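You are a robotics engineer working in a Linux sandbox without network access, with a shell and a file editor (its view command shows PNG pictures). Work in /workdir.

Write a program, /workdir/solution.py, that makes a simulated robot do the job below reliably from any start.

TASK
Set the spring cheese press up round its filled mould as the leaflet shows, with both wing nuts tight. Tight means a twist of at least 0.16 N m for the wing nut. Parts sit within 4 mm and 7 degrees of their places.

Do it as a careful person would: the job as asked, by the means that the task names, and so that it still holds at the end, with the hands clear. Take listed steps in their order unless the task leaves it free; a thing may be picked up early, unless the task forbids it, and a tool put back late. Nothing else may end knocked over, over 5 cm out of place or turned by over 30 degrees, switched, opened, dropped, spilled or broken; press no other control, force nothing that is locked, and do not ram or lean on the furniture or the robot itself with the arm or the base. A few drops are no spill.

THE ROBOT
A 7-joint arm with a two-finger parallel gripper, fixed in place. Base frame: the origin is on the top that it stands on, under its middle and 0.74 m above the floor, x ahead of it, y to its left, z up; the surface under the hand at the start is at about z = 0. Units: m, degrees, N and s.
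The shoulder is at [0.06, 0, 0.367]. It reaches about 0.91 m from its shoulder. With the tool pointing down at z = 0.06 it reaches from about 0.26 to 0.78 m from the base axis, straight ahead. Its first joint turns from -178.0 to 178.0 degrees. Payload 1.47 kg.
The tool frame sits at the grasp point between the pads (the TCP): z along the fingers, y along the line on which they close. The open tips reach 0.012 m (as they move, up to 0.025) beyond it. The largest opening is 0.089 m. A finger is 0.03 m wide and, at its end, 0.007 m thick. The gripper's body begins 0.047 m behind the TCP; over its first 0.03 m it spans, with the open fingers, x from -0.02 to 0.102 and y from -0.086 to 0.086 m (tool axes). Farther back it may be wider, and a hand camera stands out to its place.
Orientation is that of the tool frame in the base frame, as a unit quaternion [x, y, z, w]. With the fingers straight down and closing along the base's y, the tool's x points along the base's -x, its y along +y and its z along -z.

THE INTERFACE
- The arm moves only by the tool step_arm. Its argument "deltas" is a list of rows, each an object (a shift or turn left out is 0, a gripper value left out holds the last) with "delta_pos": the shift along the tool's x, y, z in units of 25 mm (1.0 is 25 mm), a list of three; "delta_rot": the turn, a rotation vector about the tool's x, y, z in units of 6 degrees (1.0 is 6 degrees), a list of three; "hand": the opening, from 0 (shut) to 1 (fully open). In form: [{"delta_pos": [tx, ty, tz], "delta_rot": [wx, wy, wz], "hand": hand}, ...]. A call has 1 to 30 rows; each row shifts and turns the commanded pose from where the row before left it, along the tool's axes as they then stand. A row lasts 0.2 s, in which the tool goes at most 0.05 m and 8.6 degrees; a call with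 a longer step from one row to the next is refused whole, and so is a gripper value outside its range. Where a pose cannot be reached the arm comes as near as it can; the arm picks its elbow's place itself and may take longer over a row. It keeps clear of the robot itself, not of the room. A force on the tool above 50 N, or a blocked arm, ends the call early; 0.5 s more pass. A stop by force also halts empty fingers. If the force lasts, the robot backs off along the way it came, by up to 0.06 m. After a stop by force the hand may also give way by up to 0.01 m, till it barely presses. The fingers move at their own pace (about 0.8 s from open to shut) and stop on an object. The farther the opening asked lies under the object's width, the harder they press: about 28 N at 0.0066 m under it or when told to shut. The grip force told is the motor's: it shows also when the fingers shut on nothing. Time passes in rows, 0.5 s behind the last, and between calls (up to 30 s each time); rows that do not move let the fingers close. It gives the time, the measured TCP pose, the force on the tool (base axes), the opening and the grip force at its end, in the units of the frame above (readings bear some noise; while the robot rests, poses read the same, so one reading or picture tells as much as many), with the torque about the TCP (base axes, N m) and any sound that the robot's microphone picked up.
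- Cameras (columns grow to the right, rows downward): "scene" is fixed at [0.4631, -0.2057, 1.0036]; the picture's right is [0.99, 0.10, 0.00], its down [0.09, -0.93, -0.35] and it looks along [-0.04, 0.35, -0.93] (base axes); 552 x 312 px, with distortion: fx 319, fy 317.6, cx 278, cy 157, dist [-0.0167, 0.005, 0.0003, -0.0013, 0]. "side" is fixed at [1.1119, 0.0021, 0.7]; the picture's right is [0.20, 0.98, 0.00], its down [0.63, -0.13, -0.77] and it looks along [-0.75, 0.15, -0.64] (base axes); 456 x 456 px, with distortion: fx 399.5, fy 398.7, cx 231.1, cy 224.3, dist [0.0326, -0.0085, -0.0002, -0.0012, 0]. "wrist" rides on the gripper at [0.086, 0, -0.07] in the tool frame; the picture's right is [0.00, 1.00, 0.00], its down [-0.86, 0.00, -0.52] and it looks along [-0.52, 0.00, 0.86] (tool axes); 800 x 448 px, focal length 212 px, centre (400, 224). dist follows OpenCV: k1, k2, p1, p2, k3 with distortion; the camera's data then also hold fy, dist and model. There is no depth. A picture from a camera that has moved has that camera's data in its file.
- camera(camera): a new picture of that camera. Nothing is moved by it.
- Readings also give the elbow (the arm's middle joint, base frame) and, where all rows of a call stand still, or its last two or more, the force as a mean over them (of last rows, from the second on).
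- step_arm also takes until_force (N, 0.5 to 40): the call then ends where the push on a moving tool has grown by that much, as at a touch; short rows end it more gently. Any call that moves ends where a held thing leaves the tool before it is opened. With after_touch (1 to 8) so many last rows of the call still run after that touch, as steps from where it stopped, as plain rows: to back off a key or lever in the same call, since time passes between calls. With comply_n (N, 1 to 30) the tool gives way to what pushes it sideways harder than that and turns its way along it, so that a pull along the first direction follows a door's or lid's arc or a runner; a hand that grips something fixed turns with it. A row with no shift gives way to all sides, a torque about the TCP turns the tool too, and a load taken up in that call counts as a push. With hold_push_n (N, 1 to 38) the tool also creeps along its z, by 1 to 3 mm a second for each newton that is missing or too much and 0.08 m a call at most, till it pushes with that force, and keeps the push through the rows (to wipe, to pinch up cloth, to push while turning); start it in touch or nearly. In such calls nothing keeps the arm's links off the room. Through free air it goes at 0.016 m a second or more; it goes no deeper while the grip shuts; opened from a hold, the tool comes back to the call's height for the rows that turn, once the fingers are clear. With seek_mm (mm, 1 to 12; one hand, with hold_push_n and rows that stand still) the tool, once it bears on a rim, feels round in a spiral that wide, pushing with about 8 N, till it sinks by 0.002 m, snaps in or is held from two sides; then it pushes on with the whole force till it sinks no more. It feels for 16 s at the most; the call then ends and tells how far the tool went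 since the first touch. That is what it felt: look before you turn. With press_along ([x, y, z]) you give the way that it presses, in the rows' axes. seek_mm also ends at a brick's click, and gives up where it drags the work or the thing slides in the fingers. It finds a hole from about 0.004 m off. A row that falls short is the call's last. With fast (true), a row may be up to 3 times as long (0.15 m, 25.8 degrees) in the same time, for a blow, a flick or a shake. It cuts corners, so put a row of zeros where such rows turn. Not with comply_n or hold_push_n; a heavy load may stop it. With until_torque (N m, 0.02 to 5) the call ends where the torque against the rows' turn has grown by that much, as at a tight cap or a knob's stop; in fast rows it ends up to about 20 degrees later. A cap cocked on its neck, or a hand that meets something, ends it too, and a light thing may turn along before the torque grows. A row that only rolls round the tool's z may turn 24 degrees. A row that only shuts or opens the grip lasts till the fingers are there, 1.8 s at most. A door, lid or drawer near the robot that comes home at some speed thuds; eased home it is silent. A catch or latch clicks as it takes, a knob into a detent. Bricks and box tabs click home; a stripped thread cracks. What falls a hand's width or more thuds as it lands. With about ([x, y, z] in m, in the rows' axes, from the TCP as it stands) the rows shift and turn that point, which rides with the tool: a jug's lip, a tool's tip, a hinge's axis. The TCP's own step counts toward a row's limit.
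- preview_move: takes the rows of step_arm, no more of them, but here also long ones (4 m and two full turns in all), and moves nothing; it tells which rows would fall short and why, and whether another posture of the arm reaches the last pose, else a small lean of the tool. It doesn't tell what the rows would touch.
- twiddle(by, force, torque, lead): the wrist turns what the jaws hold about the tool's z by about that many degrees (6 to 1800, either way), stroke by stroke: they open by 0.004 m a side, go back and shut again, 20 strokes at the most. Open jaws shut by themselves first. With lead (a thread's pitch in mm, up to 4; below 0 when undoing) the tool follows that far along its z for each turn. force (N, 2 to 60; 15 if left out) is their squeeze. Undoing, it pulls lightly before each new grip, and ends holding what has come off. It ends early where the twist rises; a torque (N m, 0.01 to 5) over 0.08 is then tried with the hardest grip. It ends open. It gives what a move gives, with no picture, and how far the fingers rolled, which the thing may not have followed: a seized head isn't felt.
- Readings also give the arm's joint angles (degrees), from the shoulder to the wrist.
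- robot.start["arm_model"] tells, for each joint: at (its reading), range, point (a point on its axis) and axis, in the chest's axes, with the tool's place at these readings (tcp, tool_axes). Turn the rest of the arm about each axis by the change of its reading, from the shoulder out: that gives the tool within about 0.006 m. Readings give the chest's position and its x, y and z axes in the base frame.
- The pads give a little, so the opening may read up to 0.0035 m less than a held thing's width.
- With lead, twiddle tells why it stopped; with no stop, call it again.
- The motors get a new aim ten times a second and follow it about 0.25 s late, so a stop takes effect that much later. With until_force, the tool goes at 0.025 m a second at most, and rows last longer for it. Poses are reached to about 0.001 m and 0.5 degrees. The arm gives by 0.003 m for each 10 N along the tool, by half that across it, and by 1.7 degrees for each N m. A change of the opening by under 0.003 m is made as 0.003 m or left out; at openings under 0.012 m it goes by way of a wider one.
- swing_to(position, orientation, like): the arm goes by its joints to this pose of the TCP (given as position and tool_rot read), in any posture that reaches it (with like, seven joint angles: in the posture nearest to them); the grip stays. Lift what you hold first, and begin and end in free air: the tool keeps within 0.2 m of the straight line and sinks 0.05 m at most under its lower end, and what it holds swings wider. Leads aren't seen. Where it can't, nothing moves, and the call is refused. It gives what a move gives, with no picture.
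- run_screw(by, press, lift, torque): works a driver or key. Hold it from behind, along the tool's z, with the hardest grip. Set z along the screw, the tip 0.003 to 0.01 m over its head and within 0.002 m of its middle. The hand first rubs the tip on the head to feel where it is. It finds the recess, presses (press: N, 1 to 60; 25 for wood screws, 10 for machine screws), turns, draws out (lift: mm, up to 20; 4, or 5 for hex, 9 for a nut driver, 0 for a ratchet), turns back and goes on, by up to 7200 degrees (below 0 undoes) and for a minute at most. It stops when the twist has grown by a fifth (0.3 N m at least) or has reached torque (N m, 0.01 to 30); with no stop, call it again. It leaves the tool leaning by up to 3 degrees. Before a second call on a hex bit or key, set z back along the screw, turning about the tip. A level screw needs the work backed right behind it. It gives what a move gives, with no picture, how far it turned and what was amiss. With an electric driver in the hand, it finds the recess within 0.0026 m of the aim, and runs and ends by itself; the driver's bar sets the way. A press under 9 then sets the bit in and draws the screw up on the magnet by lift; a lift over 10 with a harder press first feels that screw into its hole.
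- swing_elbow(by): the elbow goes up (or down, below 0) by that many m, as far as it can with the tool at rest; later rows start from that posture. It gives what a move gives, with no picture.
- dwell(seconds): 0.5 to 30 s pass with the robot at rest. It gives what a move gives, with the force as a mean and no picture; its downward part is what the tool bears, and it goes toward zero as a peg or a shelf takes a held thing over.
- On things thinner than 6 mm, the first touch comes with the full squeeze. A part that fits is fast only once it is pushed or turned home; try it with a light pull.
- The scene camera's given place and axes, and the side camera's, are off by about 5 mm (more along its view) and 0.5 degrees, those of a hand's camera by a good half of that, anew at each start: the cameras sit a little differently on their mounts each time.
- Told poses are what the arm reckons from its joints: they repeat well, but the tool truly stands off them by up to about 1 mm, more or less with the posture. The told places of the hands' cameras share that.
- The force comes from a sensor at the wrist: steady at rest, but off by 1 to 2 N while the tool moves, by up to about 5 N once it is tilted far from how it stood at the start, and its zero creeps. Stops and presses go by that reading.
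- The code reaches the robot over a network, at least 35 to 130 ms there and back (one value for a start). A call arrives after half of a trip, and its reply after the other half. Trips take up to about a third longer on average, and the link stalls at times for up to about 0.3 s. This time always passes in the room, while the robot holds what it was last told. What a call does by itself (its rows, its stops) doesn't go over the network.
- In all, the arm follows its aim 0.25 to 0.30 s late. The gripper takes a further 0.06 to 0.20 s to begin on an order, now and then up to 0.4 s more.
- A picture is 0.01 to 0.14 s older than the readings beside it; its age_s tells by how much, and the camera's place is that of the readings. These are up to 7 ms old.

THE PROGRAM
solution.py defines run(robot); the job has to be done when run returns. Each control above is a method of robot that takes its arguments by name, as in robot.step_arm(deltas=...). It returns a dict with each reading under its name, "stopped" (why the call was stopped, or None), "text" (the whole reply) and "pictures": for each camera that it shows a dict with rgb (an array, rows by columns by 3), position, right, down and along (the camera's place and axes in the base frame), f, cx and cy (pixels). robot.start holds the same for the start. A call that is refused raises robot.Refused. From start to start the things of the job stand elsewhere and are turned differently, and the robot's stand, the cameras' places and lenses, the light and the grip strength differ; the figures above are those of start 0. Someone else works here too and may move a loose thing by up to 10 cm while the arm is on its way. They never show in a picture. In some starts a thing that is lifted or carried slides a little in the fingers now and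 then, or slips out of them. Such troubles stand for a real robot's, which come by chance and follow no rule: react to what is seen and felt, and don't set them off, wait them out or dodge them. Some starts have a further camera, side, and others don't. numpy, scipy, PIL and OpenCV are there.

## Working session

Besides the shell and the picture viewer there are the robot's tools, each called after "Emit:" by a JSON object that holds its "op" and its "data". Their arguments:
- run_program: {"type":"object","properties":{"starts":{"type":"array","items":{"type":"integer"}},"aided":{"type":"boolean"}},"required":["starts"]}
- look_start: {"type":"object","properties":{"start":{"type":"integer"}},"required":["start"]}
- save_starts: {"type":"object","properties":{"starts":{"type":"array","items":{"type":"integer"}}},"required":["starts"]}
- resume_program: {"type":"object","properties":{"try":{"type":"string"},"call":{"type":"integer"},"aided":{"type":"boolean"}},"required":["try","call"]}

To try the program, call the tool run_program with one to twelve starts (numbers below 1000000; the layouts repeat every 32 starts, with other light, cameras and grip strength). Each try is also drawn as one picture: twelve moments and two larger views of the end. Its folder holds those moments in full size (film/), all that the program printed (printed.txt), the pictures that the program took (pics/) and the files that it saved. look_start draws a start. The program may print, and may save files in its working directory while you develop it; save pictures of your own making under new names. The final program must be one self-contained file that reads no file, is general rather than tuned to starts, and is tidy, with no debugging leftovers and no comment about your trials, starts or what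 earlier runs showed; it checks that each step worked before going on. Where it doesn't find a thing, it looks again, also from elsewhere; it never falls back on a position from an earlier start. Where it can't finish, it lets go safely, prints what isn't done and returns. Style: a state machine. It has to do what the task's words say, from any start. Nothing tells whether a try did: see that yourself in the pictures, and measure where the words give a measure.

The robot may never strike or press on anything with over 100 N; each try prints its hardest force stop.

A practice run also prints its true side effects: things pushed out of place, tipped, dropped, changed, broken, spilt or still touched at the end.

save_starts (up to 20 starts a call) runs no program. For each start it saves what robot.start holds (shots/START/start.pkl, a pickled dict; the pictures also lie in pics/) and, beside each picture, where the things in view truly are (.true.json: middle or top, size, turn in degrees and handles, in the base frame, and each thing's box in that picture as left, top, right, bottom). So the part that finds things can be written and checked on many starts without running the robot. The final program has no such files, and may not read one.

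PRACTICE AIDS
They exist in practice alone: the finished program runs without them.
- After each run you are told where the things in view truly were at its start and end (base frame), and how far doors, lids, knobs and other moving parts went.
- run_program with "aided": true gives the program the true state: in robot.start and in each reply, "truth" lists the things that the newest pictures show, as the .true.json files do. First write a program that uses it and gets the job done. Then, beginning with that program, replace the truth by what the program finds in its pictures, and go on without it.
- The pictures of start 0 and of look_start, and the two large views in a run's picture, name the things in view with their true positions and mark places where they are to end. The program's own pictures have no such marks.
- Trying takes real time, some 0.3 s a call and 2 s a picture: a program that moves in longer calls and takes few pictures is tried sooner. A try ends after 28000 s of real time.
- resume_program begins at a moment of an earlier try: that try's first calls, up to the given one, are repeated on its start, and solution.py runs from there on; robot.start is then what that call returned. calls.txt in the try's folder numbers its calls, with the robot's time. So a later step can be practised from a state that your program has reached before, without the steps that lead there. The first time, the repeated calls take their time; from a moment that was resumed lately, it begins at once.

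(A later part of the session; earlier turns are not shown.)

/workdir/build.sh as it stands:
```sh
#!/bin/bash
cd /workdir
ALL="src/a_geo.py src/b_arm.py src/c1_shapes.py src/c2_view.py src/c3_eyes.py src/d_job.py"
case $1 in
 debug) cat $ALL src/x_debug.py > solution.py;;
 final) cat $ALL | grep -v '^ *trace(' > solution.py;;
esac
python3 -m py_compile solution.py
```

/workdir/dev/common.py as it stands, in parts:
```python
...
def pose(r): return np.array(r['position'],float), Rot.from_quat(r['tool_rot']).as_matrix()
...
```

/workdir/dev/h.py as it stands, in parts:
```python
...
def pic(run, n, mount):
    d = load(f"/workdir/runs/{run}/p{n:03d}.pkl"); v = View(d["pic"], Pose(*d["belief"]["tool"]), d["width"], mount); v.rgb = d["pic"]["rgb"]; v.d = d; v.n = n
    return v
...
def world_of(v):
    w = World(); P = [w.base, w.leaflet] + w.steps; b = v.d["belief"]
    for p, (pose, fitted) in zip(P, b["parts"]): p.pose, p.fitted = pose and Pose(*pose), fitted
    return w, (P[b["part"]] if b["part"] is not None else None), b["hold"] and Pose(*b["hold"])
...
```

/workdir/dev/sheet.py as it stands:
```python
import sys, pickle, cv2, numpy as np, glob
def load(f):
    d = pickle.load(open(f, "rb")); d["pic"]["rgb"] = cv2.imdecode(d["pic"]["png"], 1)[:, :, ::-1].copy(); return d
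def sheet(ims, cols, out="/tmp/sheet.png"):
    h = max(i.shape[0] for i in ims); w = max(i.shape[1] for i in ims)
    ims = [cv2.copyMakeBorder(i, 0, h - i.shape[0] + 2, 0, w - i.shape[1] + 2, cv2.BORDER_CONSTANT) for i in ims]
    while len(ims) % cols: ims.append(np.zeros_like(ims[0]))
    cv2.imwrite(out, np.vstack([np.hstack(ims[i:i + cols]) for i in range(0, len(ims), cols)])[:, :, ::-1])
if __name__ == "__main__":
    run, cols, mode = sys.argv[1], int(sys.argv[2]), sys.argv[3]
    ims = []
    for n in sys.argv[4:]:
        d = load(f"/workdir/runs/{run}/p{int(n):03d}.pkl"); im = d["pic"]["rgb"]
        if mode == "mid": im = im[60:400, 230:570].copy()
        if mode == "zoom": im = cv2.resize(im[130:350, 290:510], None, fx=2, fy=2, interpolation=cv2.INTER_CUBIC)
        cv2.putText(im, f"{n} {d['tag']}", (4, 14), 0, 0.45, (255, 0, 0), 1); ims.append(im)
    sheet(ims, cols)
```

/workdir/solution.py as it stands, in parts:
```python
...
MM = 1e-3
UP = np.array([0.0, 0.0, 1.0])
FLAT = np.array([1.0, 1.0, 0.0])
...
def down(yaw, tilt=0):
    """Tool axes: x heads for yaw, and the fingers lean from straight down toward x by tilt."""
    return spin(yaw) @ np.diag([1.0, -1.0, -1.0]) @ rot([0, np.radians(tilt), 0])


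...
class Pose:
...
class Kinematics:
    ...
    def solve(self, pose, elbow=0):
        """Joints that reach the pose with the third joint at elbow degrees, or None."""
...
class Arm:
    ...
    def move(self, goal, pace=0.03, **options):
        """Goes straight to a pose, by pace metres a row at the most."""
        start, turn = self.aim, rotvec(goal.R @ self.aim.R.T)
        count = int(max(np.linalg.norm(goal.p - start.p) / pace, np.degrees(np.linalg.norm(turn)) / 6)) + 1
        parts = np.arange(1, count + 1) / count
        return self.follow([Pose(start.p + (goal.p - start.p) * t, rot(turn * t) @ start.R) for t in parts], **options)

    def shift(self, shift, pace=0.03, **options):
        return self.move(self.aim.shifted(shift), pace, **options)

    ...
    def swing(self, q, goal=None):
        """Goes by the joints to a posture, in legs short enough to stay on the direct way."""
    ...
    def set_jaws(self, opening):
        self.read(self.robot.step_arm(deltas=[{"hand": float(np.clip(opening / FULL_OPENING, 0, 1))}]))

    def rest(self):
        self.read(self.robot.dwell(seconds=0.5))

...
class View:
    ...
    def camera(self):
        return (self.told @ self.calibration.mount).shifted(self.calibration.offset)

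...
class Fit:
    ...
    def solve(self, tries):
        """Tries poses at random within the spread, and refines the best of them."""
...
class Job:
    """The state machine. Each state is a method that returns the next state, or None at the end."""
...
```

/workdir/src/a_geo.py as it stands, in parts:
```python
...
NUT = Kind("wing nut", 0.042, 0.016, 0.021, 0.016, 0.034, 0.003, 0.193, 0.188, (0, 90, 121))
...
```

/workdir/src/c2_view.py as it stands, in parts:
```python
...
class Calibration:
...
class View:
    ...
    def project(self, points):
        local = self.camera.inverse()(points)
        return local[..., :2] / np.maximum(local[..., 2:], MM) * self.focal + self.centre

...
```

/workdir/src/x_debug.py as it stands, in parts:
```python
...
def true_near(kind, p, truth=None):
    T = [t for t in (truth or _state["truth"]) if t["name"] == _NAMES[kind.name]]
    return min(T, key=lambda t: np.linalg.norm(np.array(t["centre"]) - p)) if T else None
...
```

Emit:
{"op": "run_program", "data": {"starts": [169,211,140,141,142,143,144,145,146,148,149,150], "aided": true}}

```text
start 169: the program ran to its end; ended at 747 s after 446 calls; force stops 0; side effects: none; picture: runs/030_start169/film.png
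truly, at the start (base frame, m): press base middle [0.338, -0.095, 0.096], turned -39.0 degrees; drip dish middle [0.094, -0.185, 0.01], turned -47.0 degrees; filled cheese mould middle [0.209, 0.064, 0.036], turned -156.0 degrees; cheese follower middle [0.648, -0.26, 0.022], turned 130.0 degrees; cross bar middle [0.125, -0.306, 0.009], turned -134.0 degrees; press spring middle [0.484, -0.247, 0.014], turned -160.0 degrees; thrust collar middle [0.218, -0.352, 0.005], turned -166.0 degrees; press spring middle [0.503, -0.177, 0.014], turned -17.0 degrees; thrust collar middle [0.401, -0.251, 0.005], turned 79.0 degrees; wing nut middle [0.421, -0.379, 0.008], turned 30.0 degrees; wing nut middle [0.438, -0.29, 0.008], turned -33.0 degrees; cheese press leaflet middle [0.514, 0.075, 0.133], turned -45.0 degrees
truly, at the end (base frame, m): press base middle [0.337, -0.094, 0.096], turned -40.0 degrees; drip dish middle [0.337, -0.095, 0.042], turned -13.0 degrees; filled cheese mould middle [0.338, -0.094, 0.071], turned 179.0 degrees; cheese follower middle [0.338, -0.095, 0.103], turned -180.0 degrees; cross bar middle [0.338, -0.094, 0.134], turned -40.0 degrees; press spring middle [0.269, -0.038, 0.157], turned -109.0 degrees; thrust collar middle [0.27, -0.038, 0.175], turned -57.0 degrees; press spring middle [0.405, -0.15, 0.157], turned 2.0 degrees; thrust collar middle [0.405, -0.151, 0.176], turned 172.0 degrees; wing nut middle [0.27, -0.038, 0.191], turned 58.0 degrees; wing nut middle [0.405, -0.151, 0.191], turned 61.0 degrees; cheese press leaflet middle [0.514, 0.075, 0.133], turned -45.0 degrees
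The press is set up, and both wing nuts are tight.

start 211: the program ran to its end; ended at 867 s after 489 calls; force stops 0; side effects: none; picture: runs/030_start211/film.png
truly, at the start (base frame, m): press base middle [0.262, 0.429, 0.096], turned 65.0 degrees; drip dish middle [0.203, 0.155, 0.01], turned 51.0 degrees; filled cheese mould middle [0.074, 0.32, 0.036], turned -8.0 degrees; cheese follower middle [0.409, 0.699, 0.022], turned -29.0 degrees; cross bar middle [0.437, 0.197, 0.009], turned -38.0 degrees; press spring middle [0.632, 0.337, 0.014], turned 92.0 degrees; thrust collar middle [0.64, 0.389, 0.005], turned 91.0 degrees; press spring middle [0.336, 0.59, 0.014], turned -76.0 degrees; thrust collar middle [0.462, 0.301, 0.005], turned -167.0 degrees; wing nut middle [0.557, 0.603, 0.008], turned 146.0 degrees; wing nut middle [0.506, 0.241, 0.008], turned -83.0 degrees
truly, at the end (base frame, m): press base middle [0.262, 0.429, 0.096], turned 65.0 degrees; drip dish middle [0.263, 0.429, 0.042], turned -36.0 degrees; filled cheese mould middle [0.261, 0.429, 0.071], turned -124.0 degrees; cheese follower middle [0.261, 0.43, 0.103], turned -114.0 degrees; cross bar middle [0.262, 0.429, 0.134], turned 65.0 degrees; press spring middle [0.299, 0.508, 0.157], turned -3.0 degrees; thrust collar middle [0.224, 0.348, 0.175], turned 48.0 degrees; press spring middle [0.224, 0.35, 0.157], turned -116.0 degrees; thrust collar middle [0.3, 0.508, 0.175], turned 169.0 degrees; wing nut middle [0.299, 0.508, 0.191], turned -16.0 degrees; wing nut middle [0.224, 0.349, 0.191], turned 163.0 degrees; cheese press leaflet middle [0.122, 0.643, 0.133], turned 45.0 degrees
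The press is set up, and both wing nuts are tight.

start 140: the program ran to its end; ended at 801 s after 457 calls; force stops 0; side effects: none; picture: runs/030_start140/film.png
truly, at the start (base frame, m): press base middle [0.207, 0.487, 0.096], turned 72.0 degrees; drip dish middle [0.095, 0.72, 0.01], turned -92.0 degrees; filled cheese mould middle [0.267, 0.738, 0.036], turned 149.0 degrees; cheese follower middle [0.135, 0.278, 0.022], turned 116.0 degrees; cross bar middle [0.066, 0.531, 0.009], turned -88.0 degrees; press spring middle [-0.118, 0.301, 0.014], turned 47.0 degrees; thrust collar middle [0.285, 0.19, 0.005], turned 11.0 degrees; press spring middle [-0.013, 0.393, 0.014], turned 32.0 degrees; thrust collar middle [0.264, 0.275, 0.005], turned 152.0 degrees; wing nut middle [-0.04, 0.451, 0.008], turned 155.0 degrees; wing nut middle [0.0, 0.598, 0.008], turned -142.0 degrees; cheese press leaflet middle [0.448, 0.557, 0.133], turned -90.0 degrees; enamel whey jug middle [0.478, -0.091, 0.075], turned 110.0 degrees
truly, at the end (base frame, m): press base middle [0.206, 0.486, 0.096], turned 72.0 degrees; drip dish middle [0.207, 0.486, 0.042], turned -51.0 degrees; filled cheese mould middle [0.207, 0.487, 0.071], turned -124.0 degrees; cheese follower middle [0.208, 0.487, 0.103], turned 53.0 degrees; cross bar middle [0.206, 0.486, 0.134], turned -107.0 degrees; press spring middle [0.179, 0.402, 0.157], turned 49.0 degrees; thrust collar middle [0.18, 0.403, 0.175], turned -51.0 degrees; press spring middle [0.234, 0.57, 0.157], turned -106.0 degrees; thrust collar middle [0.233, 0.57, 0.175], turned -106.0 degrees; wing nut middle [0.233, 0.57, 0.191], turned -10.0 degrees; wing nut middle [0.18, 0.403, 0.191], turned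 -8.0 degrees; cheese press leaflet middle [0.448, 0.557, 0.133], turned -90.0 degrees
The press is set up, and both wing nuts are tight.

start 141: the program ran to its end; ended at 861 s after 462 calls; force stops 0; side effects: none; picture: runs/030_start141/film.png
truly, at the start (base frame, m): press base middle [0.444, 0.173, 0.096], turned -96.0 degrees; drip dish middle [0.205, -0.024, 0.01], turned -10.0 degrees; filled cheese mould middle [0.215, 0.218, 0.036], turned 1.0 degrees; cheese follower middle [0.762, 0.18, 0.022], turned -133.0 degrees; cross bar middle [0.344, -0.104, 0.009], turned 89.0 degrees; press spring middle [0.688, -0.045, 0.014], turned -83.0 degrees; thrust collar middle [0.709, 0.047, 0.005], turned -88.0 degrees; press spring middle [0.654, 0.163, 0.014], turned 97.0 degrees; thrust collar middle [0.514, 0.014, 0.005], turned -94.0 degrees; wing nut middle [0.575, 0.049, 0.008], turned 24.0 degrees; wing nut middle [0.531, -0.044, 0.008], turned -59.0 degrees; cheese press leaflet middle [0.351, 0.418, 0.133], turned 1.0 degrees
truly, at the end (base frame, m): press base middle [0.443, 0.173, 0.096], turned -96.0 degrees; drip dish middle [0.444, 0.172, 0.042], turned 79.0 degrees; filled cheese mould middle [0.444, 0.173, 0.071], turned -89.0 degrees; cheese follower middle [0.443, 0.173, 0.103], turned 160.0 degrees; cross bar middle [0.444, 0.172, 0.134], turned -96.0 degrees; press spring middle [0.452, 0.26, 0.157], turned -74.0 degrees; thrust collar middle [0.452, 0.261, 0.175], turned -94.0 degrees; press spring middle [0.434, 0.085, 0.157], turned 75.0 degrees; thrust collar middle [0.434, 0.086, 0.175], turned -40.0 degrees; wing nut middle [0.575, 0.006, 0.008], turned -74.0 degrees; wing nut middle [0.453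, 0.26, 0.198], turned 69.0 degrees
carry: the mould has slipped
pick: the wing nut is not where it was
pick: the jaws missed the wing nut
pick: the jaws missed the wing nut
pick: the jaws missed the wing nut
pick: the jaws missed the wing nut
pick: the jaws missed the wing nut
pick: the jaws missed the wing nut
pick: the jaws missed the wing nut
Not done: wing nut not fitted, wing nut not tight, wing nut not tight

start 142: the program ran to its end; ended at 750 s after 445 calls; force stops 0; side effects: none; picture: runs/030_start142/film.png
truly, at the start (base frame, m): press base middle [0.33, 0.292, 0.096], turned 5.0 degrees; drip dish middle [0.094, 0.277, 0.01], turned -5.0 degrees; filled cheese mould middle [0.05, 0.397, 0.036], turned 91.0 degrees; cheese follower middle [0.532, 0.389, 0.022], turned -169.0 degrees; cross bar middle [0.338, 0.166, 0.009], turned 178.0 degrees; press spring middle [0.332, 0.417, 0.014], turned 33.0 degrees; thrust collar middle [0.279, 0.084, 0.005], turned -151.0 degrees; press spring middle [0.448, 0.406, 0.014], turned -165.0 degrees; thrust collar middle [0.574, 0.107, 0.005], turned -165.0 degrees; wing nut middle [0.69, 0.189, 0.008], turned -112.0 degrees; wing nut middle [0.521, 0.208, 0.008], turned 57.0 degrees; cheese press leaflet middle [0.355, 0.569, 0.133], turned 0.0 degrees
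truly, at the end (base frame, m): press base middle [0.331, 0.291, 0.096], turned 5.0 degrees; drip dish middle [0.331, 0.292, 0.042], turned -90.0 degrees; filled cheese mould middle [0.331, 0.292, 0.071], turned 6.0 degrees; cheese follower middle [0.331, 0.293, 0.103], turned -120.0 degrees; cross bar middle [0.331, 0.29, 0.134], turned -175.0 degrees; press spring middle [0.419, 0.3, 0.157], turned 97.0 degrees; thrust collar middle [0.244, 0.282, 0.176], turned -71.0 degrees; press spring middle [0.243, 0.282, 0.157], turned -132.0 degrees; thrust collar middle [0.419, 0.298, 0.175], turned -69.0 degrees; wing nut middle [0.419, 0.299, 0.191], turned -76.0 degrees; wing nut middle [0.243, 0.283, 0.191], turned -77.0 degrees; cheese press leaflet middle [0.355, 0.569, 0.133], turned 0.0 degrees
The press is set up, and both wing nuts are tight.

start 143: the program ran to its end; ended at 777 s after 443 calls; force stops 0; side effects: none; picture: runs/030_start143/film.png
truly, at the start (base frame, m): press base middle [0.422, 0.352, 0.096], turned 0.0 degrees; drip dish middle [0.179, 0.167, 0.01], turned -14.0 degrees; filled cheese mould middle [0.214, 0.352, 0.036], turned 62.0 degrees; cheese follower middle [0.606, 0.239, 0.022], turned 78.0 degrees; cross bar middle [0.343, 0.142, 0.009], turned -99.0 degrees; press spring middle [0.586, 0.058, 0.014], turned 101.0 degrees; thrust collar middle [0.449, 0.211, 0.005], turned -71.0 degrees; press spring middle [0.483, 0.11, 0.014], turned 95.0 degrees; thrust collar middle [0.606, 0.131, 0.005], turned 170.0 degrees; wing nut middle [0.5, 0.155, 0.008], turned 164.0 degrees; wing nut middle [0.703, 0.171, 0.008], turned -44.0 degrees; cheese press leaflet middle [0.435, 0.557, 0.133], turned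 -4.0 degrees
truly, at the end (base frame, m): press base middle [0.422, 0.352, 0.096], turned 0.0 degrees; drip dish middle [0.422, 0.351, 0.042], turned -92.0 degrees; filled cheese mould middle [0.423, 0.352, 0.071], turned 121.0 degrees; cheese follower middle [0.423, 0.353, 0.103], turned 138.0 degrees; cross bar middle [0.421, 0.352, 0.134], turned -180.0 degrees; press spring middle [0.334, 0.351, 0.157], turned -169.0 degrees; thrust collar middle [0.334, 0.351, 0.175], turned -13.0 degrees; press spring middle [0.51, 0.352, 0.157], turned 112.0 degrees; thrust collar middle [0.511, 0.352, 0.176], turned -101.0 degrees; wing nut middle [0.334, 0.351, 0.191], turned 101.0 degrees; wing nut middle [0.51, 0.352, 0.191], turned 100.0 degrees; cheese press leaflet middle [0.435, 0.557, 0.133], turned -4.0 degrees
The press is set up, and both wing nuts are tight.

start 144: the program ran to its end; ended at 896 s after 495 calls; force stops 0; side effects: none; picture: runs/030_start144/film.png
truly, at the start (base frame, m): press base middle [0.3, 0.23, 0.096], turned 0.0 degrees; drip dish middle [0.233, 0.032, 0.01], turned 88.0 degrees; filled cheese mould middle [0.059, 0.32, 0.036], turned 36.0 degrees; cheese follower middle [0.69, 0.184, 0.022], turned 10.0 degrees; cross bar middle [0.48, 0.22, 0.009], turned 98.0 degrees; press spring middle [0.416, -0.001, 0.014], turned -65.0 degrees; thrust collar middle [0.508, 0.038, 0.005], turned -106.0 degrees; press spring middle [0.319, -0.014, 0.014], turned 82.0 degrees; thrust collar middle [0.592, 0.326, 0.005], turned 160.0 degrees; wing nut middle [0.254, 0.36, 0.008], turned -48.0 degrees; wing nut middle [0.611, 0.055, 0.008], turned -102.0 degrees; cheese press leaflet middle [0.338, 0.514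, 0.133], turned 3.0 degrees
truly, at the end (base frame, m): press base middle [0.3, 0.228, 0.096], turned 1.0 degrees; drip dish middle [0.301, 0.228, 0.042], turned 159.0 degrees; filled cheese mould middle [0.3, 0.227, 0.071], turned 97.0 degrees; cheese follower middle [0.3, 0.227, 0.103], turned 37.0 degrees; cross bar middle [0.301, 0.229, 0.134], turned 1.0 degrees; press spring middle [0.212, 0.227, 0.157], turned 22.0 degrees; thrust collar middle [0.389, 0.229, 0.175], turned -29.0 degrees; press spring middle [0.388, 0.228, 0.157], turned 171.0 degrees; thrust collar middle [0.213, 0.227, 0.175], turned -147.0 degrees; wing nut middle [0.212, 0.227, 0.191], turned -68.0 degrees; wing nut middle [0.388, 0.229, 0.191], turned -80.0 degrees; cheese press leaflet middle [0.338, 0.514, 0.133], turned 3.0 degrees
pick: the drip dish has slipped
carry: the cross bar has slipped
The press is set up, and both wing nuts are tight.

start 145: the program ran to its end; ended at 882 s after 502 calls; force stops 0; side effects: none; picture: runs/030_start145/film.png
truly, at the start (base frame, m): press base middle [0.519, 0.301, 0.096], turned -4.0 degrees; drip dish middle [0.254, 0.17, 0.01], turned -35.0 degrees; filled cheese mould middle [0.192, 0.364, 0.036], turned -80.0 degrees; cheese follower middle [0.758, 0.301, 0.022], turned -167.0 degrees; cross bar middle [0.456, 0.148, 0.009], turned -2.0 degrees; press spring middle [0.637, 0.135, 0.014], turned 25.0 degrees; thrust collar middle [0.707, 0.201, 0.005], turned 108.0 degrees; press spring middle [0.859, 0.22, 0.014], turned -111.0 degrees; thrust collar middle [0.685, 0.113, 0.005], turned -103.0 degrees; wing nut middle [0.589, 0.058, 0.008], turned -58.0 degrees; wing nut middle [0.457, 0.045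, 0.008], turned -169.0 degrees
truly, at the end (base frame, m): press base middle [0.52, 0.3, 0.096], turned -4.0 degrees; drip dish middle [0.519, 0.301, 0.042], turned -68.0 degrees; filled cheese mould middle [0.52, 0.301, 0.071], turned -115.0 degrees; cheese follower middle [0.519, 0.301, 0.103], turned -108.0 degrees; cross bar middle [0.52, 0.301, 0.134], turned -5.0 degrees; press spring middle [0.608, 0.293, 0.157], turned 107.0 degrees; thrust collar middle [0.608, 0.293, 0.175], turned 179.0 degrees; press spring middle [0.432, 0.308, 0.157], turned -31.0 degrees; thrust collar middle [0.433, 0.307, 0.175], turned -33.0 degrees; wing nut middle [0.607, 0.293, 0.191], turned 101.0 degrees; wing nut middle [0.432, 0.307, 0.191], turned 112.0 degrees; cheese press leaflet middle [0.542, 0.522, 0.133], turned -1.0 degrees
pick: the wing nut is not where it was
The press is set up, and both wing nuts are tight.

start 146: the program ran to its end; ended at 842 s after 452 calls; force stops 0; side effects: none; picture: runs/030_start146/film.png
truly, at the start (base frame, m): press base middle [0.45, 0.13, 0.096], turned 0.0 degrees; drip dish middle [0.228, 0.049, 0.01], turned 9.0 degrees; filled cheese mould middle [0.153, 0.295, 0.036], turned -34.0 degrees; cheese follower middle [0.74, 0.156, 0.022], turned -27.0 degrees; cross bar middle [0.401, -0.099, 0.009], turned 66.0 degrees; press spring middle [0.598, 0.158, 0.014], turned 145.0 degrees; thrust collar middle [0.493, 0.0, 0.005], turned -127.0 degrees; press spring middle [0.616, 0.11, 0.014], turned -47.0 degrees; thrust collar middle [0.625, 0.23, 0.005], turned -76.0 degrees; wing nut middle [0.771, 0.03, 0.008], turned -59.0 degrees; wing nut middle [0.55, -0.077, 0.008], turned -138.0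 degrees; cheese press leaflet middle [0.461, 0.372, 0.133], turned 0.0 degrees
truly, at the end (base frame, m): press base middle [0.448, 0.129, 0.096], turned -1.0 degrees; drip dish middle [0.449, 0.13, 0.042], turned -11.0 degrees; filled cheese mould middle [0.449, 0.13, 0.071], turned -80.0 degrees; cheese follower middle [0.449, 0.13, 0.103], turned 2.0 degrees; cross bar middle [0.449, 0.13, 0.134], turned -1.0 degrees; press spring middle [0.36, 0.131, 0.157], turned -123.0 degrees; thrust collar middle [0.536, 0.128, 0.176], turned -9.0 degrees; press spring middle [0.536, 0.128, 0.157], turned 115.0 degrees; thrust collar middle [0.36, 0.131, 0.175], turned 87.0 degrees; wing nut middle [0.536, 0.128, 0.191], turned -80.0 degrees; wing nut middle [0.36, 0.131, 0.191], turned -86.0 degrees; cheese press leaflet middle [0.461, 0.372, 0.133], turned 0.0 degrees
pick: the drip dish is not where it was
The press is set up, and both wing nuts are tight.

start 148: the program ran to its end; ended at 863 s after 499 calls; force stops 0; side effects: none; picture: runs/030_start148/film.png
truly, at the start (base frame, m): press base middle [0.427, -0.039, 0.096], turned -45.0 degrees; drip dish middle [0.2, 0.126, 0.01], turned -42.0 degrees; filled cheese mould middle [0.314, 0.185, 0.036], turned -145.0 degrees; cheese follower middle [0.716, -0.145, 0.022], turned -44.0 degrees; cross bar middle [0.193, -0.159, 0.009], turned 25.0 degrees; press spring middle [0.618, -0.025, 0.014], turned -21.0 degrees; thrust collar middle [0.532, -0.254, 0.005], turned 65.0 degrees; press spring middle [0.553, 0.059, 0.014], turned 45.0 degrees; thrust collar middle [0.577, -0.12, 0.005], turned -146.0 degrees; wing nut middle [0.439, -0.274, 0.008], turned 81.0 degrees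; wing nut middle [0.262, -0.259, 0.008], turned 127.0 degrees
truly, at the end (base frame, m): press base middle [0.427, -0.039, 0.096], turned -44.0 degrees; drip dish middle [0.428, -0.038, 0.042], turned 35.0 degrees; filled cheese mould middle [0.427, -0.04, 0.071], turned 171.0 degrees; cheese follower middle [0.427, -0.04, 0.103], turned -28.0 degrees; cross bar middle [0.427, -0.039, 0.134], turned 136.0 degrees; press spring middle [0.49, -0.1, 0.157], turned 69.0 degrees; thrust collar middle [0.363, 0.022, 0.175], turned 112.0 degrees; press spring middle [0.364, 0.023, 0.157], turned -153.0 degrees; thrust collar middle [0.49, -0.101, 0.176], turned -40.0 degrees; wing nut middle [0.49, -0.101, 0.191], turned 55.0 degrees; wing nut middle [0.364, 0.022, 0.191], turned 52.0 degrees; cheese press leaflet middle [0.589, 0.205, 0.133], turned -46.0 degrees
pick: there is no clear way for the arm
The press is set up, and both wing nuts are tight.

start 149: the program ran to its end; ended at 790 s after 459 calls; force stops 0; side effects: none; picture: runs/030_start149/film.png
truly, at the start (base frame, m): press base middle [0.254, -0.302, 0.096], turned 107.0 degrees; drip dish middle [0.255, -0.032, 0.01], turned -113.0 degrees; filled cheese mould middle [0.446, 0.003, 0.036], turned 116.0 degrees; cheese follower middle [0.39, -0.516, 0.022], turned -102.0 degrees; cross bar middle [0.056, -0.402, 0.009], turned 81.0 degrees; press spring middle [0.123, -0.529, 0.014], turned 65.0 degrees; thrust collar middle [0.419, -0.602, 0.005], turned 56.0 degrees; press spring middle [0.2, -0.484, 0.014], turned 145.0 degrees; thrust collar middle [0.044, -0.558, 0.005], turned -154.0 degrees; wing nut middle [0.259, -0.509, 0.008], turned 56.0 degrees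; wing nut middle [0.413, -0.349, 0.008], turned 70.0 degrees; cheese press leaflet middle [0.562, -0.299, 0.133], turned -88.0 degrees
truly, at the end (base frame, m): press base middle [0.253, -0.3, 0.096], turned 106.0 degrees; drip dish middle [0.253, -0.299, 0.042], turned 168.0 degrees; filled cheese mould middle [0.254, -0.299, 0.071], turned 86.0 degrees; cheese follower middle [0.255, -0.299, 0.103], turned -41.0 degrees; cross bar middle [0.253, -0.301, 0.134], turned 106.0 degrees; press spring middle [0.278, -0.385, 0.157], turned 83.0 degrees; thrust collar middle [0.278, -0.385, 0.175], turned 147.0 degrees; press spring middle [0.229, -0.216, 0.157], turned 163.0 degrees; thrust collar middle [0.228, -0.215, 0.176], turned 29.0 degrees; wing nut middle [0.229, -0.215, 0.191], turned 21.0 degrees; wing nut middle [0.278, -0.384, 0.191], turned 23.0 degrees; cheese press leaflet middle [0.562, -0.299, 0.133], turned -88.0 degrees
The press is set up, and both wing nuts are tight.

start 150: the program ran to its end; ended at 794 s after 413 calls; force stops 0; side effects: none; picture: runs/030_start150/film.png
truly, at the start (base frame, m): press base middle [0.32, -0.413, 0.096], turned -84.0 degrees; drip dish middle [0.156, -0.196, 0.01], turned -70.0 degrees; filled cheese mould middle [0.367, -0.157, 0.036], turned 21.0 degrees; cheese follower middle [0.162, -0.585, 0.022], turned -138.0 degrees; cross bar middle [0.167, -0.393, 0.009], turned -95.0 degrees; press spring middle [0.044, -0.386, 0.014], turned -130.0 degrees; thrust collar middle [0.3, -0.589, 0.005], turned -169.0 degrees; press spring middle [0.059, -0.433, 0.014], turned -176.0 degrees; thrust collar middle [0.255, -0.642, 0.005], turned 119.0 degrees; wing nut middle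 [0.353, -0.65, 0.008], turned -145.0 degrees; wing nut middle [0.294, -0.719, 0.008], turned 85.0 degrees; cheese press leaflet middle [0.574, -0.371, 0.133], turned -90.0 degrees
truly, at the end (base frame, m): press base middle [0.32, -0.413, 0.096], turned -84.0 degrees; drip dish middle [0.321, -0.412, 0.042], turned -4.0 degrees; filled cheese mould middle [0.32, -0.412, 0.071], turned -78.0 degrees; cheese follower middle [0.319, -0.412, 0.103], turned -132.0 degrees; cross bar middle [0.32, -0.413, 0.134], turned -84.0 degrees; press spring middle [0.329, -0.5, 0.157], turned -32.0 degrees; thrust collar middle [0.328, -0.5, 0.175], turned -105.0 degrees; press spring middle [0.311, -0.325, 0.157], turned -91.0 degrees; thrust collar middle [0.311, -0.325, 0.175], turned -160.0 degrees; wing nut middle [0.353, -0.65, 0.008], turned -145.0 degrees; wing nut middle [0.322, -0.732, 0.008], turned 178.0 degrees; enamel whey jug middle [0.577, -0.991, 0.075], turned 110.0 degrees
pick: the jaws missed the wing nut
pick: the jaws missed the wing nut
pick: the jaws missed the wing nut
pick: the jaws missed the wing nut
pick: the jaws missed the wing nut
pick: the jaws missed the wing nut
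pick: the jaws missed the wing nut
pick: the jaws missed the wing nut
Not done: wing nut not fitted, wing nut not fitted, wing nut not tight, wing nut not tight
```

```bash
cd /workdir && python3 dev/summ.py 030 8; for s in 141 150; do echo == $s; awk '/STATE plan wing nut/{f=1} f' runs/030_start$s/log.txt | grep -E "STATE|FIT|SETBACK|PIC|set_jaws|wing nut" | cut -c1-190 | grep -v "STATE survey" | sed -n "$([ $s = 141 ] && echo '40,110p' || echo '1,50p')"; done
```

```text
030_start140 probes - | maxF (np.float64(6.5), '512.1 start_thread wing nut') | torques ['0.27', '0.24']
030_start141 probes - | maxF (np.float64(10.7), '740.7 pick wing nut') | torques []
     117.5 carry mould: SETBACK the mould has slipped
     463.0 pick wing nut: FIT wing nut q 0.00 err [-17.9  51.3  -0.4] yaw 54.2 lean 121/90
     463.0 pick wing nut: SETBACK the wing nut is not where it was
     517.3 pick wing nut: SETBACK the jaws missed the wing nut
     572.5 pick wing nut: SETBACK the jaws missed the wing nut
     629.2 pick wing nut: SETBACK the jaws missed the wing nut
     686.5 pick wing nut: SETBACK the jaws missed the wing nut
     736.2 pick wing nut: FIT wing nut q 0.38 err [-3.3 -1.  -0. ] yaw 3.9 lean 90/90
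030_start142 probes - | maxF (np.float64(6.6), '426.1 stand_up wing nut') | torques ['0.26', '0.25']
030_start143 probes - | maxF (np.float64(4.6), '698.1 run_down wing nut') | torques ['0.25', '0.26']
030_start144 probes win2 | maxF (np.float64(10.7), '688.5 run_down wing nut') | torques ['0.27', '0.24']
     73.3 pick drip dish: SETBACK the drip dish has slipped
     245.2 carry cross bar: SETBACK the cross bar has slipped
030_start145 probes win2 win2 | maxF (np.float64(6.5), '715.9 run_down wing nut') | torques ['0.24', '0.25']
     219.8 pick spring: FIT spring q 0.26 err [ 1.3 -1.3 -0. ] yaw 0.0 lean 0/0
     234.0 align spring: HAND spring q 0.21 err [ 0.8  0.7 -3.5] yaw 0.0 lean 0/0
     235.7 align spring: HAND spring q 0.28 err [ 0.5 -0.1 -6.4] yaw 0.0 lean 0/0
     375.1 pick wing nut: FIT wing nut q 0.00 err [-102.1  -12.5    0.6] yaw -5.5 lean 121/121
     375.1 pick wing nut: SETBACK the wing nut is not where it was
030_start146 probes - | maxF (np.float64(6.5), '666.5 run_down wing nut') | torques ['0.29', '0.24']
     71.7 pick drip dish: FIT drip dish q 0.02 err [-40.1  50.4   0. ] yaw 0.0 lean 0/0
     71.7 pick drip dish: SETBACK the drip dish is not where it was
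030_start148 probes spr3 | maxF (np.float64(7.8), '500.4 start_thread wing nut') | torques ['0.27', '0.24']
     63.3 pick drip dish: SETBACK there is no clear way for the arm
     242.2 relocate cross bar
030_start149 probes - | maxF (np.float64(7.6), '747.4 run_down wing nut') | torques ['0.29', '0.26']
     87.5 align drip dish: HAND drip dish q 0.46 err [ 3.5  3.4 -2.3] yaw 0.0 lean 3/3
     95.7 align drip dish: HAND drip dish q 0.44 err [ 2.4  2.8 -2.4] yaw 0.0 lean 0/1
     403.1 relocate wing nut
030_start150 probes - | maxF (np.float64(4.6), '129.3 carry mould') | torques []
     316.6 align collar: HAND collar q 0.27 err [ 0.7 -0.2 -0.5] yaw 0.0 lean 0/1
     384.6 pick wing nut: SETBACK the jaws missed the wing nut
     440.7 pick wing nut: SETBACK the jaws missed the wing nut
     497.5 pick wing nut: SETBACK the jaws missed the wing nut
     551.8 pick wing nut: SETBACK the jaws missed the wing nut
     611.5 pick wing nut: SETBACK the jaws missed the wing nut
     669.2 pick wing nut: SETBACK the jaws missed the wing nut
     728.1 pick wing nut: SETBACK the jaws missed the wing nut
030_start169 probes - | maxF (np.float64(7.5), '679.0 run_down wing nut') | torques ['0.27', '0.25']
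     34.0 survey None: leaflet err [-5.2  5.5  0.2] yaw 0.2 lean 0/0
030_start211 probes spr9 | maxF (np.float64(7.0), '497.5 start_thread wing nut') | torques ['0.27', '0.26']
     423.9 relocate wing nut
     466.7 stand_up wing nut: FIT wing nut q 0.26 err [ 1.4  3.1 -0.5] yaw 0.2 lean 0/0
== 141
  454.3 set_jaws p [0.4528 0.2596 0.2556] e [ 1.8  2.1 -0.4] [ 0.3 -0.4  0. ] F [-0.1 -0.1 -0.2] T [ 0.01 -0.03  0.02] w 0.0551 [ 40   5  -6 123   1  52 144]   
  PIC 67 
  FIT wing nut q 0.57 err [-0.6 -0.8 -0. ] yaw 0.6 lean 90/90
  PIC 68 
  FIT wing nut q 0.00 err [-17.9  51.3  -0.4] yaw 54.2 lean 121/90
SETBACK the wing nut is not where it was
STATE recover wing nut
  469.7 set_jaws p [0.5795 0.0382 0.2625] e [ 0.6  0.2 -0.5] [0. 0. 0.] F [-0.1 -0.3 -0.5] T [ 0.03 -0.03  0.01] w 0.0888 [  6  13  -2 111   0  55  69]   
  PIC 69 
  PIC 70 
  PIC 71 
  PIC 72 
  PIC 73 
  PIC 74 
  CANDIDATES wing nut [0.45, 0.08, 0.09, 0.07, 0.08, 0.07]
    wing nut err [-2.1  0.  -0. ] yaw -1.7 lean 90/90
STATE choose wing nut
STATE plan wing nut
STATE pick wing nut
  501.1 set_jaws p [0.3052 0.2635 0.3094] e [-0.1  0.  -0.6] [-0.2  0.   0.1] F [ 0.   0.1 -0.6] T [-0.01  0.    0.02] w 0.0541 [ 46 -20   1 140   0  60 -36]   
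  PIC 75 
  FIT wing nut q 0.52 err [-0.6 -1.  -0.1] yaw 6.1 lean 90/90
  PIC 76 
  FIT wing nut q 0.36 err [-0.6 -1.5 -0.1] yaw 6.5 lean 90/90
  516.0 set_jaws p [ 0.5923 -0.0132  0.0291] e [ 1.5 -0.   5.6] [ 0.  -0.2 -0.2] F [0.4 0.  1.7] T [0.02 0.01 0.02] w 0.0304 [ -2  42   0 112   0  26  66] stopped in row 1: the held thing le
  517.3 set_jaws p [ 0.5916 -0.014   0.0282] e [ 0.8 -0.8  4.7] [ 0.  -0.2 -0.2] F [-0.1  0.  -0.3] T [-0.01 -0.03  0.02] w 0.0545 [ -2  42   0 112   0  26  66]   
SETBACK the jaws missed the wing nut
STATE recover wing nut
  523.5 set_jaws p [ 0.5912 -0.014   0.2634] e [-0.4  0.   0.4] [-0.1 -0.1 -0. ] F [-0.1 -0.2 -0.3] T [ 0.02 -0.03  0.02] w 0.0888 [ -1  15   0 109   0  56  66]   
  PIC 77 
  PIC 78 
  PIC 79 
  PIC 80 
  PIC 81 
  PIC 82 
  CANDIDATES wing nut [0.5, 0.1, 0.19, 0.07, 0.09, 0.07]
    wing nut err [-1.5  0.4 -0.1] yaw 1.0 lean 90/90
STATE choose wing nut
STATE plan wing nut
STATE pick wing nut
  554.9 set_jaws p [0.244  0.3093 0.3105] e [ 0.1 -0.3  0.5] [ 0.1 -0.1  0.2] F [ 0.1  0.1 -0.3] T [-0.02  0.    0.02] w 0.0541 [ 59 -20   0 140   0  60 -60]   
  PIC 83 
  FIT wing nut q 0.49 err [-0.6 -1.1 -0.1] yaw 6.2 lean 90/90
  PIC 84 
  FIT wing nut q 0.37 err [-1.1 -1.4 -0.1] yaw 5.9 lean 90/90
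  570.9 set_jaws p [ 0.5847 -0.0161  0.03  ] e [ 3.  -0.2  6.5] [-0.1 -0.2  0.2] F [-0.1 -0.6  8.6] T [0.13 0.08 0.02] w 0.0231 [ -2  41   0 114   0  25  84]   
  572.5 set_jaws p [ 0.5849 -0.0153  0.0293] e [3.2 0.6 5.8] [-0.   0.3  0.2] F [ 0.   0.  -0.5] T [ 0.   -0.01  0.01] w 0.0535 [ -2  41   0 113   0  26  84]   
SETBACK the jaws missed the wing nut
STATE recover wing nut
  578.7 set_jaws p [ 0.5803 -0.016   0.2573] e [-4.6 -0.7 -5.7] [ 0.  -0.3  0. ] F [ 0.  -0.1 -0.3] T [ 0.   -0.01  0.02] w 0.0884 [ -1  14  -1 112   0  55  84]   
  PIC 85 
  PIC 86 
  PIC 87 
  PIC 88 
  PIC 89 
  PIC 90 
  CANDIDATES wing nut [0.47, 0.15, 0.06, 0.06, 0.05, 0.07]
    wing nut err [-2.  -0.1 -0.1] yaw 3.8 lean 90/90
STATE choose wing nut
STATE plan wing nut
STATE pick wing nut
  610.5 set_jaws p [0.1773 0.3406 0.3101] e [ 1.  -0.2  0.1] [ 0.1 -0.1 -0.1] F [-0.1 -0.1 -0.5] T [ 0.01 -0.03  0.02] w 0.0535 [ 69 -20   2 140   1  60 -86]   
  PIC 91 
  FIT wing nut q 0.54 err [-2.  -1.1 -0.1] yaw 5.4 lean 90/90
  PIC 92 
  FIT wing nut q 0.42 err [-2.3 -1.2 -0.1] yaw 4.3 lean 90/90
  628.0 set_jaws p [ 0.5767 -0.0173  0.0289] e [ 2.1 -0.4  5.4] [0.1 0.1 0.1] F [ 0.3 -0.6  2.3] T [0.04 0.01 0.03] w 0.0297 [ -2  40   0 115   0  24 109] stopped in row 1: the held thing le
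  629.2 set_jaws p [ 0.5767 -0.0172  0.0276] e [ 2.1 -0.3  4.1] [0.1 0.1 0.1] F [-0.4  0.  -0.2] T [-0.01 -0.05  0.02] w 0.0535 [ -2  41   0 115   0  24 109]   
SETBACK the jaws missed the wing nut
STATE recover wing nut
  635.4 set_jaws p [ 0.5765 -0.0176  0.2633] e [-0.3 -0.4  0.3] [0. 0. 0.] F [ 0.   0.1 -0.6] T [-0.02  0.    0.02] w 0.0884 [ -1  13  -1 112   0  55 108]   
== 150
STATE plan wing nut
STATE pick wing nut
  368.3 set_jaws p [ 0.3271 -0.4999  0.2483] e [-0.1  0.6  0.7] [ 0.1 -0.1  0. ] F [ 0.2 -0.1 -0.3] T [ 0.02  0.03 -0.01] w 0.0384 [-61  22  -1 101   1  56 -69]   
  PIC 51 
  FIT wing nut q 0.66 err [-0.3 -0.9  0. ] yaw 0.0 lean 90/90
  PIC 52 
  FIT wing nut q 0.51 err [ 0.  -0.7  0. ] yaw -0.1 lean 90/90
  383.2 set_jaws p [ 0.2939 -0.7111  0.0297] e [-0.9  0.1  1.1] [0.1 0.1 0. ] F [0.2 0.6 2.1] T [-0.01  0.1  -0.04] w 0.0163 [-96  85  55  56 -83  53  57]   
  384.6 set_jaws p [ 0.2943 -0.711   0.0287] e [-0.5  0.2  0.1] [0.1 0.1 0. ] F [0.7 0.  0.1] T [ 0.01  0.1  -0.04] w 0.039 [-96  85  55  56 -83  53  57]   
SETBACK the jaws missed the wing nut
STATE recover wing nut
  391.1 set_jaws p [ 0.2947 -0.7115  0.2622] e [ 0.4 -0.5 -0.8] [ 0.2 -0.  -0. ] F [ 0.3 -0.2  0.1] T [ 0.03  0.03 -0.02] w 0.0883 [-99  65  64  59 -71  70  51]   
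  PIC 53 
  PIC 54 
  PIC 55 
  PIC 56 
  PIC 57 
  PIC 58 
  CANDIDATES wing nut [0.54, 0.39, 0.23, 0.13, 0.07, 0.09]
    wing nut err [-0.8 -0.6  0. ] yaw 0.4 lean 90/90
    wing nut err [-0.1 -0.1 -0.2] yaw -0.6 lean 90/90
STATE choose wing nut
STATE plan wing nut
STATE pick wing nut
  427.7 set_jaws p [ 0.4133 -0.0681  0.3101] e [-0.1 -0.2  0.1] [-0.1  0.1 -0.2] F [0.3 0.  0.1] T [0.   0.05 0.  ] w 0.039 [-10 -20  -1 140   0  60 -84]   
  PIC 59 
  FIT wing nut q 0.54 err [-0.3 -0.8  0. ] yaw 0.9 lean 90/90
  PIC 60 
  FIT wing nut q 0.53 err [-0.2 -1.5 -0.1] yaw -0.1 lean 90/90
  439.4 set_jaws p [ 0.2948 -0.7156  0.0292] e [-0.  -0.2  0.6] [-0.3  0.1 -0. ] F [-0.5 -0.5  2.2] T [-0.02  0.04 -0.05] w 0.0163 [-71  71  -2  62   4  27  -4]   
  440.7 set_jaws p [ 0.2948 -0.715   0.0278] e [-0.   0.4 -0.8] [-0.3  0.1  0.1] F [ 0.1 -0.5  0.8] T [ 0.03  0.02 -0.02] w 0.039 [-71  71  -2  62   4  26  -4]   
SETBACK the jaws missed the wing nut
STATE recover wing nut
  447.2 set_jaws p [ 0.2949 -0.7165  0.2632] e [ 0.1 -1.4  0.2] [ 0.2 -0.3 -0.1] F [0.6 0.  0.2] T [ 0.01  0.07 -0.03] w 0.089 [-70  48  -3  65   4  48  -4]   
  PIC 61 
  PIC 62 
  PIC 63 
  PIC 64 
  PIC 65 
  PIC 66 
  CANDIDATES wing nut [0.39, 0.55, 0.09, 0.04, 0.06, 0.04]
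    wing nut err [ 0.2 -0.4  0. ] yaw -1.1 lean 90/90
    wing nut err [0.1 0.  0. ] yaw -1.8 lean 90/90
STATE choose wing nut
STATE plan wing nut
STATE pick wing nut
  483.3 set_jaws p [ 0.3556 -0.2053  0.3099] e [-0.  -0.1 -0.1] [-0.   0.2 -0.2] F [ 0.4 -0.2  0. ] T [ 0.04  0.05 -0.01] w 0.039 [-33 -20  -1 140  -1  60 -34]   
  PIC 67 
  FIT wing nut q 0.56 err [ 0.9 -0.7  0. ] yaw -1.5 lean 90/90
  PIC 68 
```

```bash
cd /workdir/dev; cat > b19.py <<'EOF'
from h import *
ims=[]
for run,ns in (("030_start141",(67,75,76,84)),("030_start150",(51,52,60,68))):
    m=Calibration()
    for n in ns:
        v=pic(run,n,m); w,part,hold=world_of(v)
        t=true_near(NUT,part.middle,v.d["truth"]); print(run,n,{k:t[k] for k in t if k not in("box",)})
        c=v.project(np.array(t["centre"])).astype(int); im=cv2.resize(v.rgb[c[1]-50:c[1]+50,c[0]-50:c[0]+50],None,fx=3,fy=3,interpolation=cv2.INTER_CUBIC); cv2.putText(im,f"{run[4:]} {n}",(4,14),0,0.5,(255,0,0),1); ims.append(im)
sheet(ims,4)
EOF
python3 b19.py; cd ..; grep -A12 "STATE relocate wing" runs/0{25,30}*/log.txt | grep FIT | cut -c1-150; grep -n -B3 -A6 "^[0-9]* 501.1" runs/030_start141/calls.txt;  grep -n -B3 -A3 "^[0-9]* 368.3" runs/030_start150/calls.txt
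```

```text
030_start141 67 {'name': 'wing nut', 'centre': [0.575, 0.049, 0.008], 'size': [0.042, 0.016, 0.021], 'yaw': 24.0, 'tilt': 90, 'foot_top_z': [0.0, 0.016]}
030_start141 75 {'name': 'wing nut', 'centre': [0.587, -0.001, 0.008], 'size': [0.042, 0.016, 0.021], 'yaw': 16.0, 'tilt': 90, 'foot_top_z': [-0.006, 0.021]}
030_start141 76 {'name': 'wing nut', 'centre': [0.587, -0.001, 0.008], 'size': [0.042, 0.016, 0.021], 'yaw': 16.0, 'tilt': 90, 'foot_top_z': [-0.006, 0.021]}
030_start141 84 {'name': 'wing nut', 'centre': [0.582, -0.003, 0.008], 'size': [0.042, 0.016, 0.021], 'yaw': -2.0, 'tilt': 90, 'foot_top_z': [-0.006, 0.021]}
030_start150 51 {'name': 'wing nut', 'centre': [0.294, -0.719, 0.008], 'size': [0.042, 0.016, 0.021], 'yaw': 85.0, 'tilt': 90, 'foot_top_z': [0.0, 0.016]}
030_start150 52 {'name': 'wing nut', 'centre': [0.294, -0.719, 0.008], 'size': [0.042, 0.016, 0.021], 'yaw': 85.0, 'tilt': 90, 'foot_top_z': [0.0, 0.016]}
030_start150 60 {'name': 'wing nut', 'centre': [0.298, -0.722, 0.008], 'size': [0.042, 0.016, 0.021], 'yaw': 110.0, 'tilt': 90, 'foot_top_z': [-0.006, 0.021]}
030_start150 68 {'name': 'wing nut', 'centre': [0.302, -0.72, 0.008], 'size': [0.042, 0.016, 0.021], 'yaw': 134.0, 'tilt': 90, 'foot_top_z': [-0.006, 0.021]}
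runs/025_start131/log.txt-  FIT wing nut q 0.48 err [-2.   0.5 -0. ] yaw 5.5 lean 90/90
runs/025_start133/log.txt-  FIT wing nut q 0.50 err [-0.6 -0.1 -0. ] yaw -0.2 lean 90/90
runs/025_start134/log.txt-  FIT wing nut q 0.52 err [-0.5 -0.4  0. ] yaw 0.3 lean 90/90
runs/025_start139/log.txt-  FIT wing nut q 0.55 err [-0.7 -0.2 -0. ] yaw 3.8 lean 90/90
runs/030_start149/log.txt-  FIT wing nut q 0.42 err [-0.4  0.8  0. ] yaw 0.8 lean 90/90
runs/030_start211/log.txt-  FIT wing nut q 0.52 err [ 1.3 -0.1 -0. ] yaw 2.6 lean 90/90
296-296 477.9 s camera
297-297 480.5 s swing_to
298-298 480.6 s camera
299:299 501.1 s step_arm
300-300 502.3 s swing_to
301-301 504.2 s swing_to
302-302 506.1 s swing_to
303-303 507.7 s swing_to
304-304 507.8 s camera
305-305 511.3 s step_arm
220-220 365.3 s step_arm
221-221 366.4 s step_arm
222-222 366.6 s camera
223:223 368.3 s step_arm
224-224 370.0 s swing_to
225-225 372.7 s swing_to
226-226 374.4 s swing_to
```

View /tmp/sheet.png

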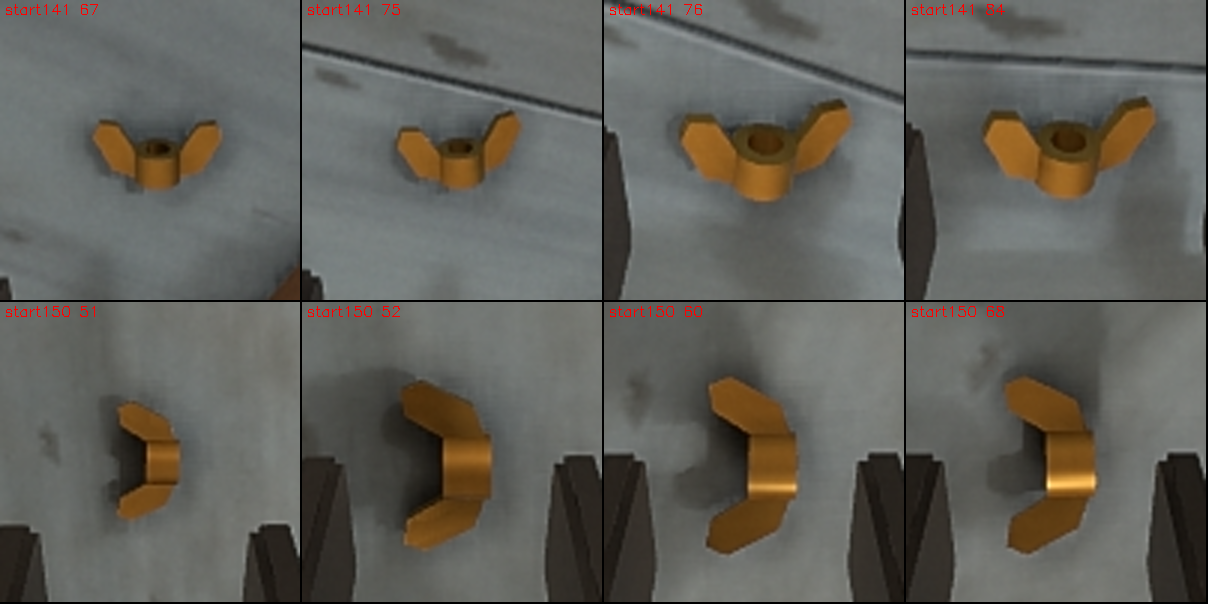

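```bash
cd /workdir && ./build.sh debug && cat >> solution.py <<'EOF'

def run(robot):
    job = Job(robot); arm = job.arm; kin = arm.kin
    def nut():
        r = robot.camera(camera="wrist"); t = min((t for t in r["truth"] if t["name"] == "wing nut"), key=lambda t: t["centre"][2])
        print("   nut", t["centre"], t["yaw"], t["tilt"], t["foot_top_z"]); return t
    def above(t, z=0.08):
        return Pose(np.array(t["centre"]) * FLAT + UP * z, down(t["yaw"] - 90))
    arm.set_jaws(0.054)
    t = dict(centre=[0.587, -0.001, 0.008], yaw=16); p = above(t, 0.3); arm.swing(kin.solve(p), p); arm.move(above(t))
    t = nut()
    def trial(name, depth, opening, squeeze):
        t = nut(); arm.set_jaws(opening); arm.move(above(t, 0.04))
        arm.move(above(t, 0.018), 1.5 * MM, until_force=3); z = arm.pose.p[2]; print(name, depth, "touch at", round(z, 4), "F", arm.force)
        arm.move(above(t, z - depth)); arm.set_jaws(squeeze); print("   closed", arm.width, arm.pose.p, arm.force, arm.stopped)
        low = arm.aim; arm.shift(UP * 0.02); robot.dwell(seconds=4); arm.rest(); print("   lifted", arm.width); nut()
        arm.move(low, 2 * MM, until_force=3); arm.set_jaws(0.054); arm.shift(UP * 0.05)
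    trial("touch", 0, 0.052, 0.030)
    trial("touch", -0.001, 0.052, 0.030)
    t = nut(); arm.set_jaws(0.024); arm.move(above(t, 0.05)); arm.move(above(t, 0.025 + 0.0095), 1.0 * MM, until_force=3); print("level", arm.pose.p, arm.force, arm.stopped)
    arm.shift(UP * 0.008, MM); arm.shift(UP * 0.04); nut(); robot.dwell(seconds=10); nut()
    trial("touch", 0, 0.052, 0.030)
    nut()
EOF
```

```text
(no output)
```

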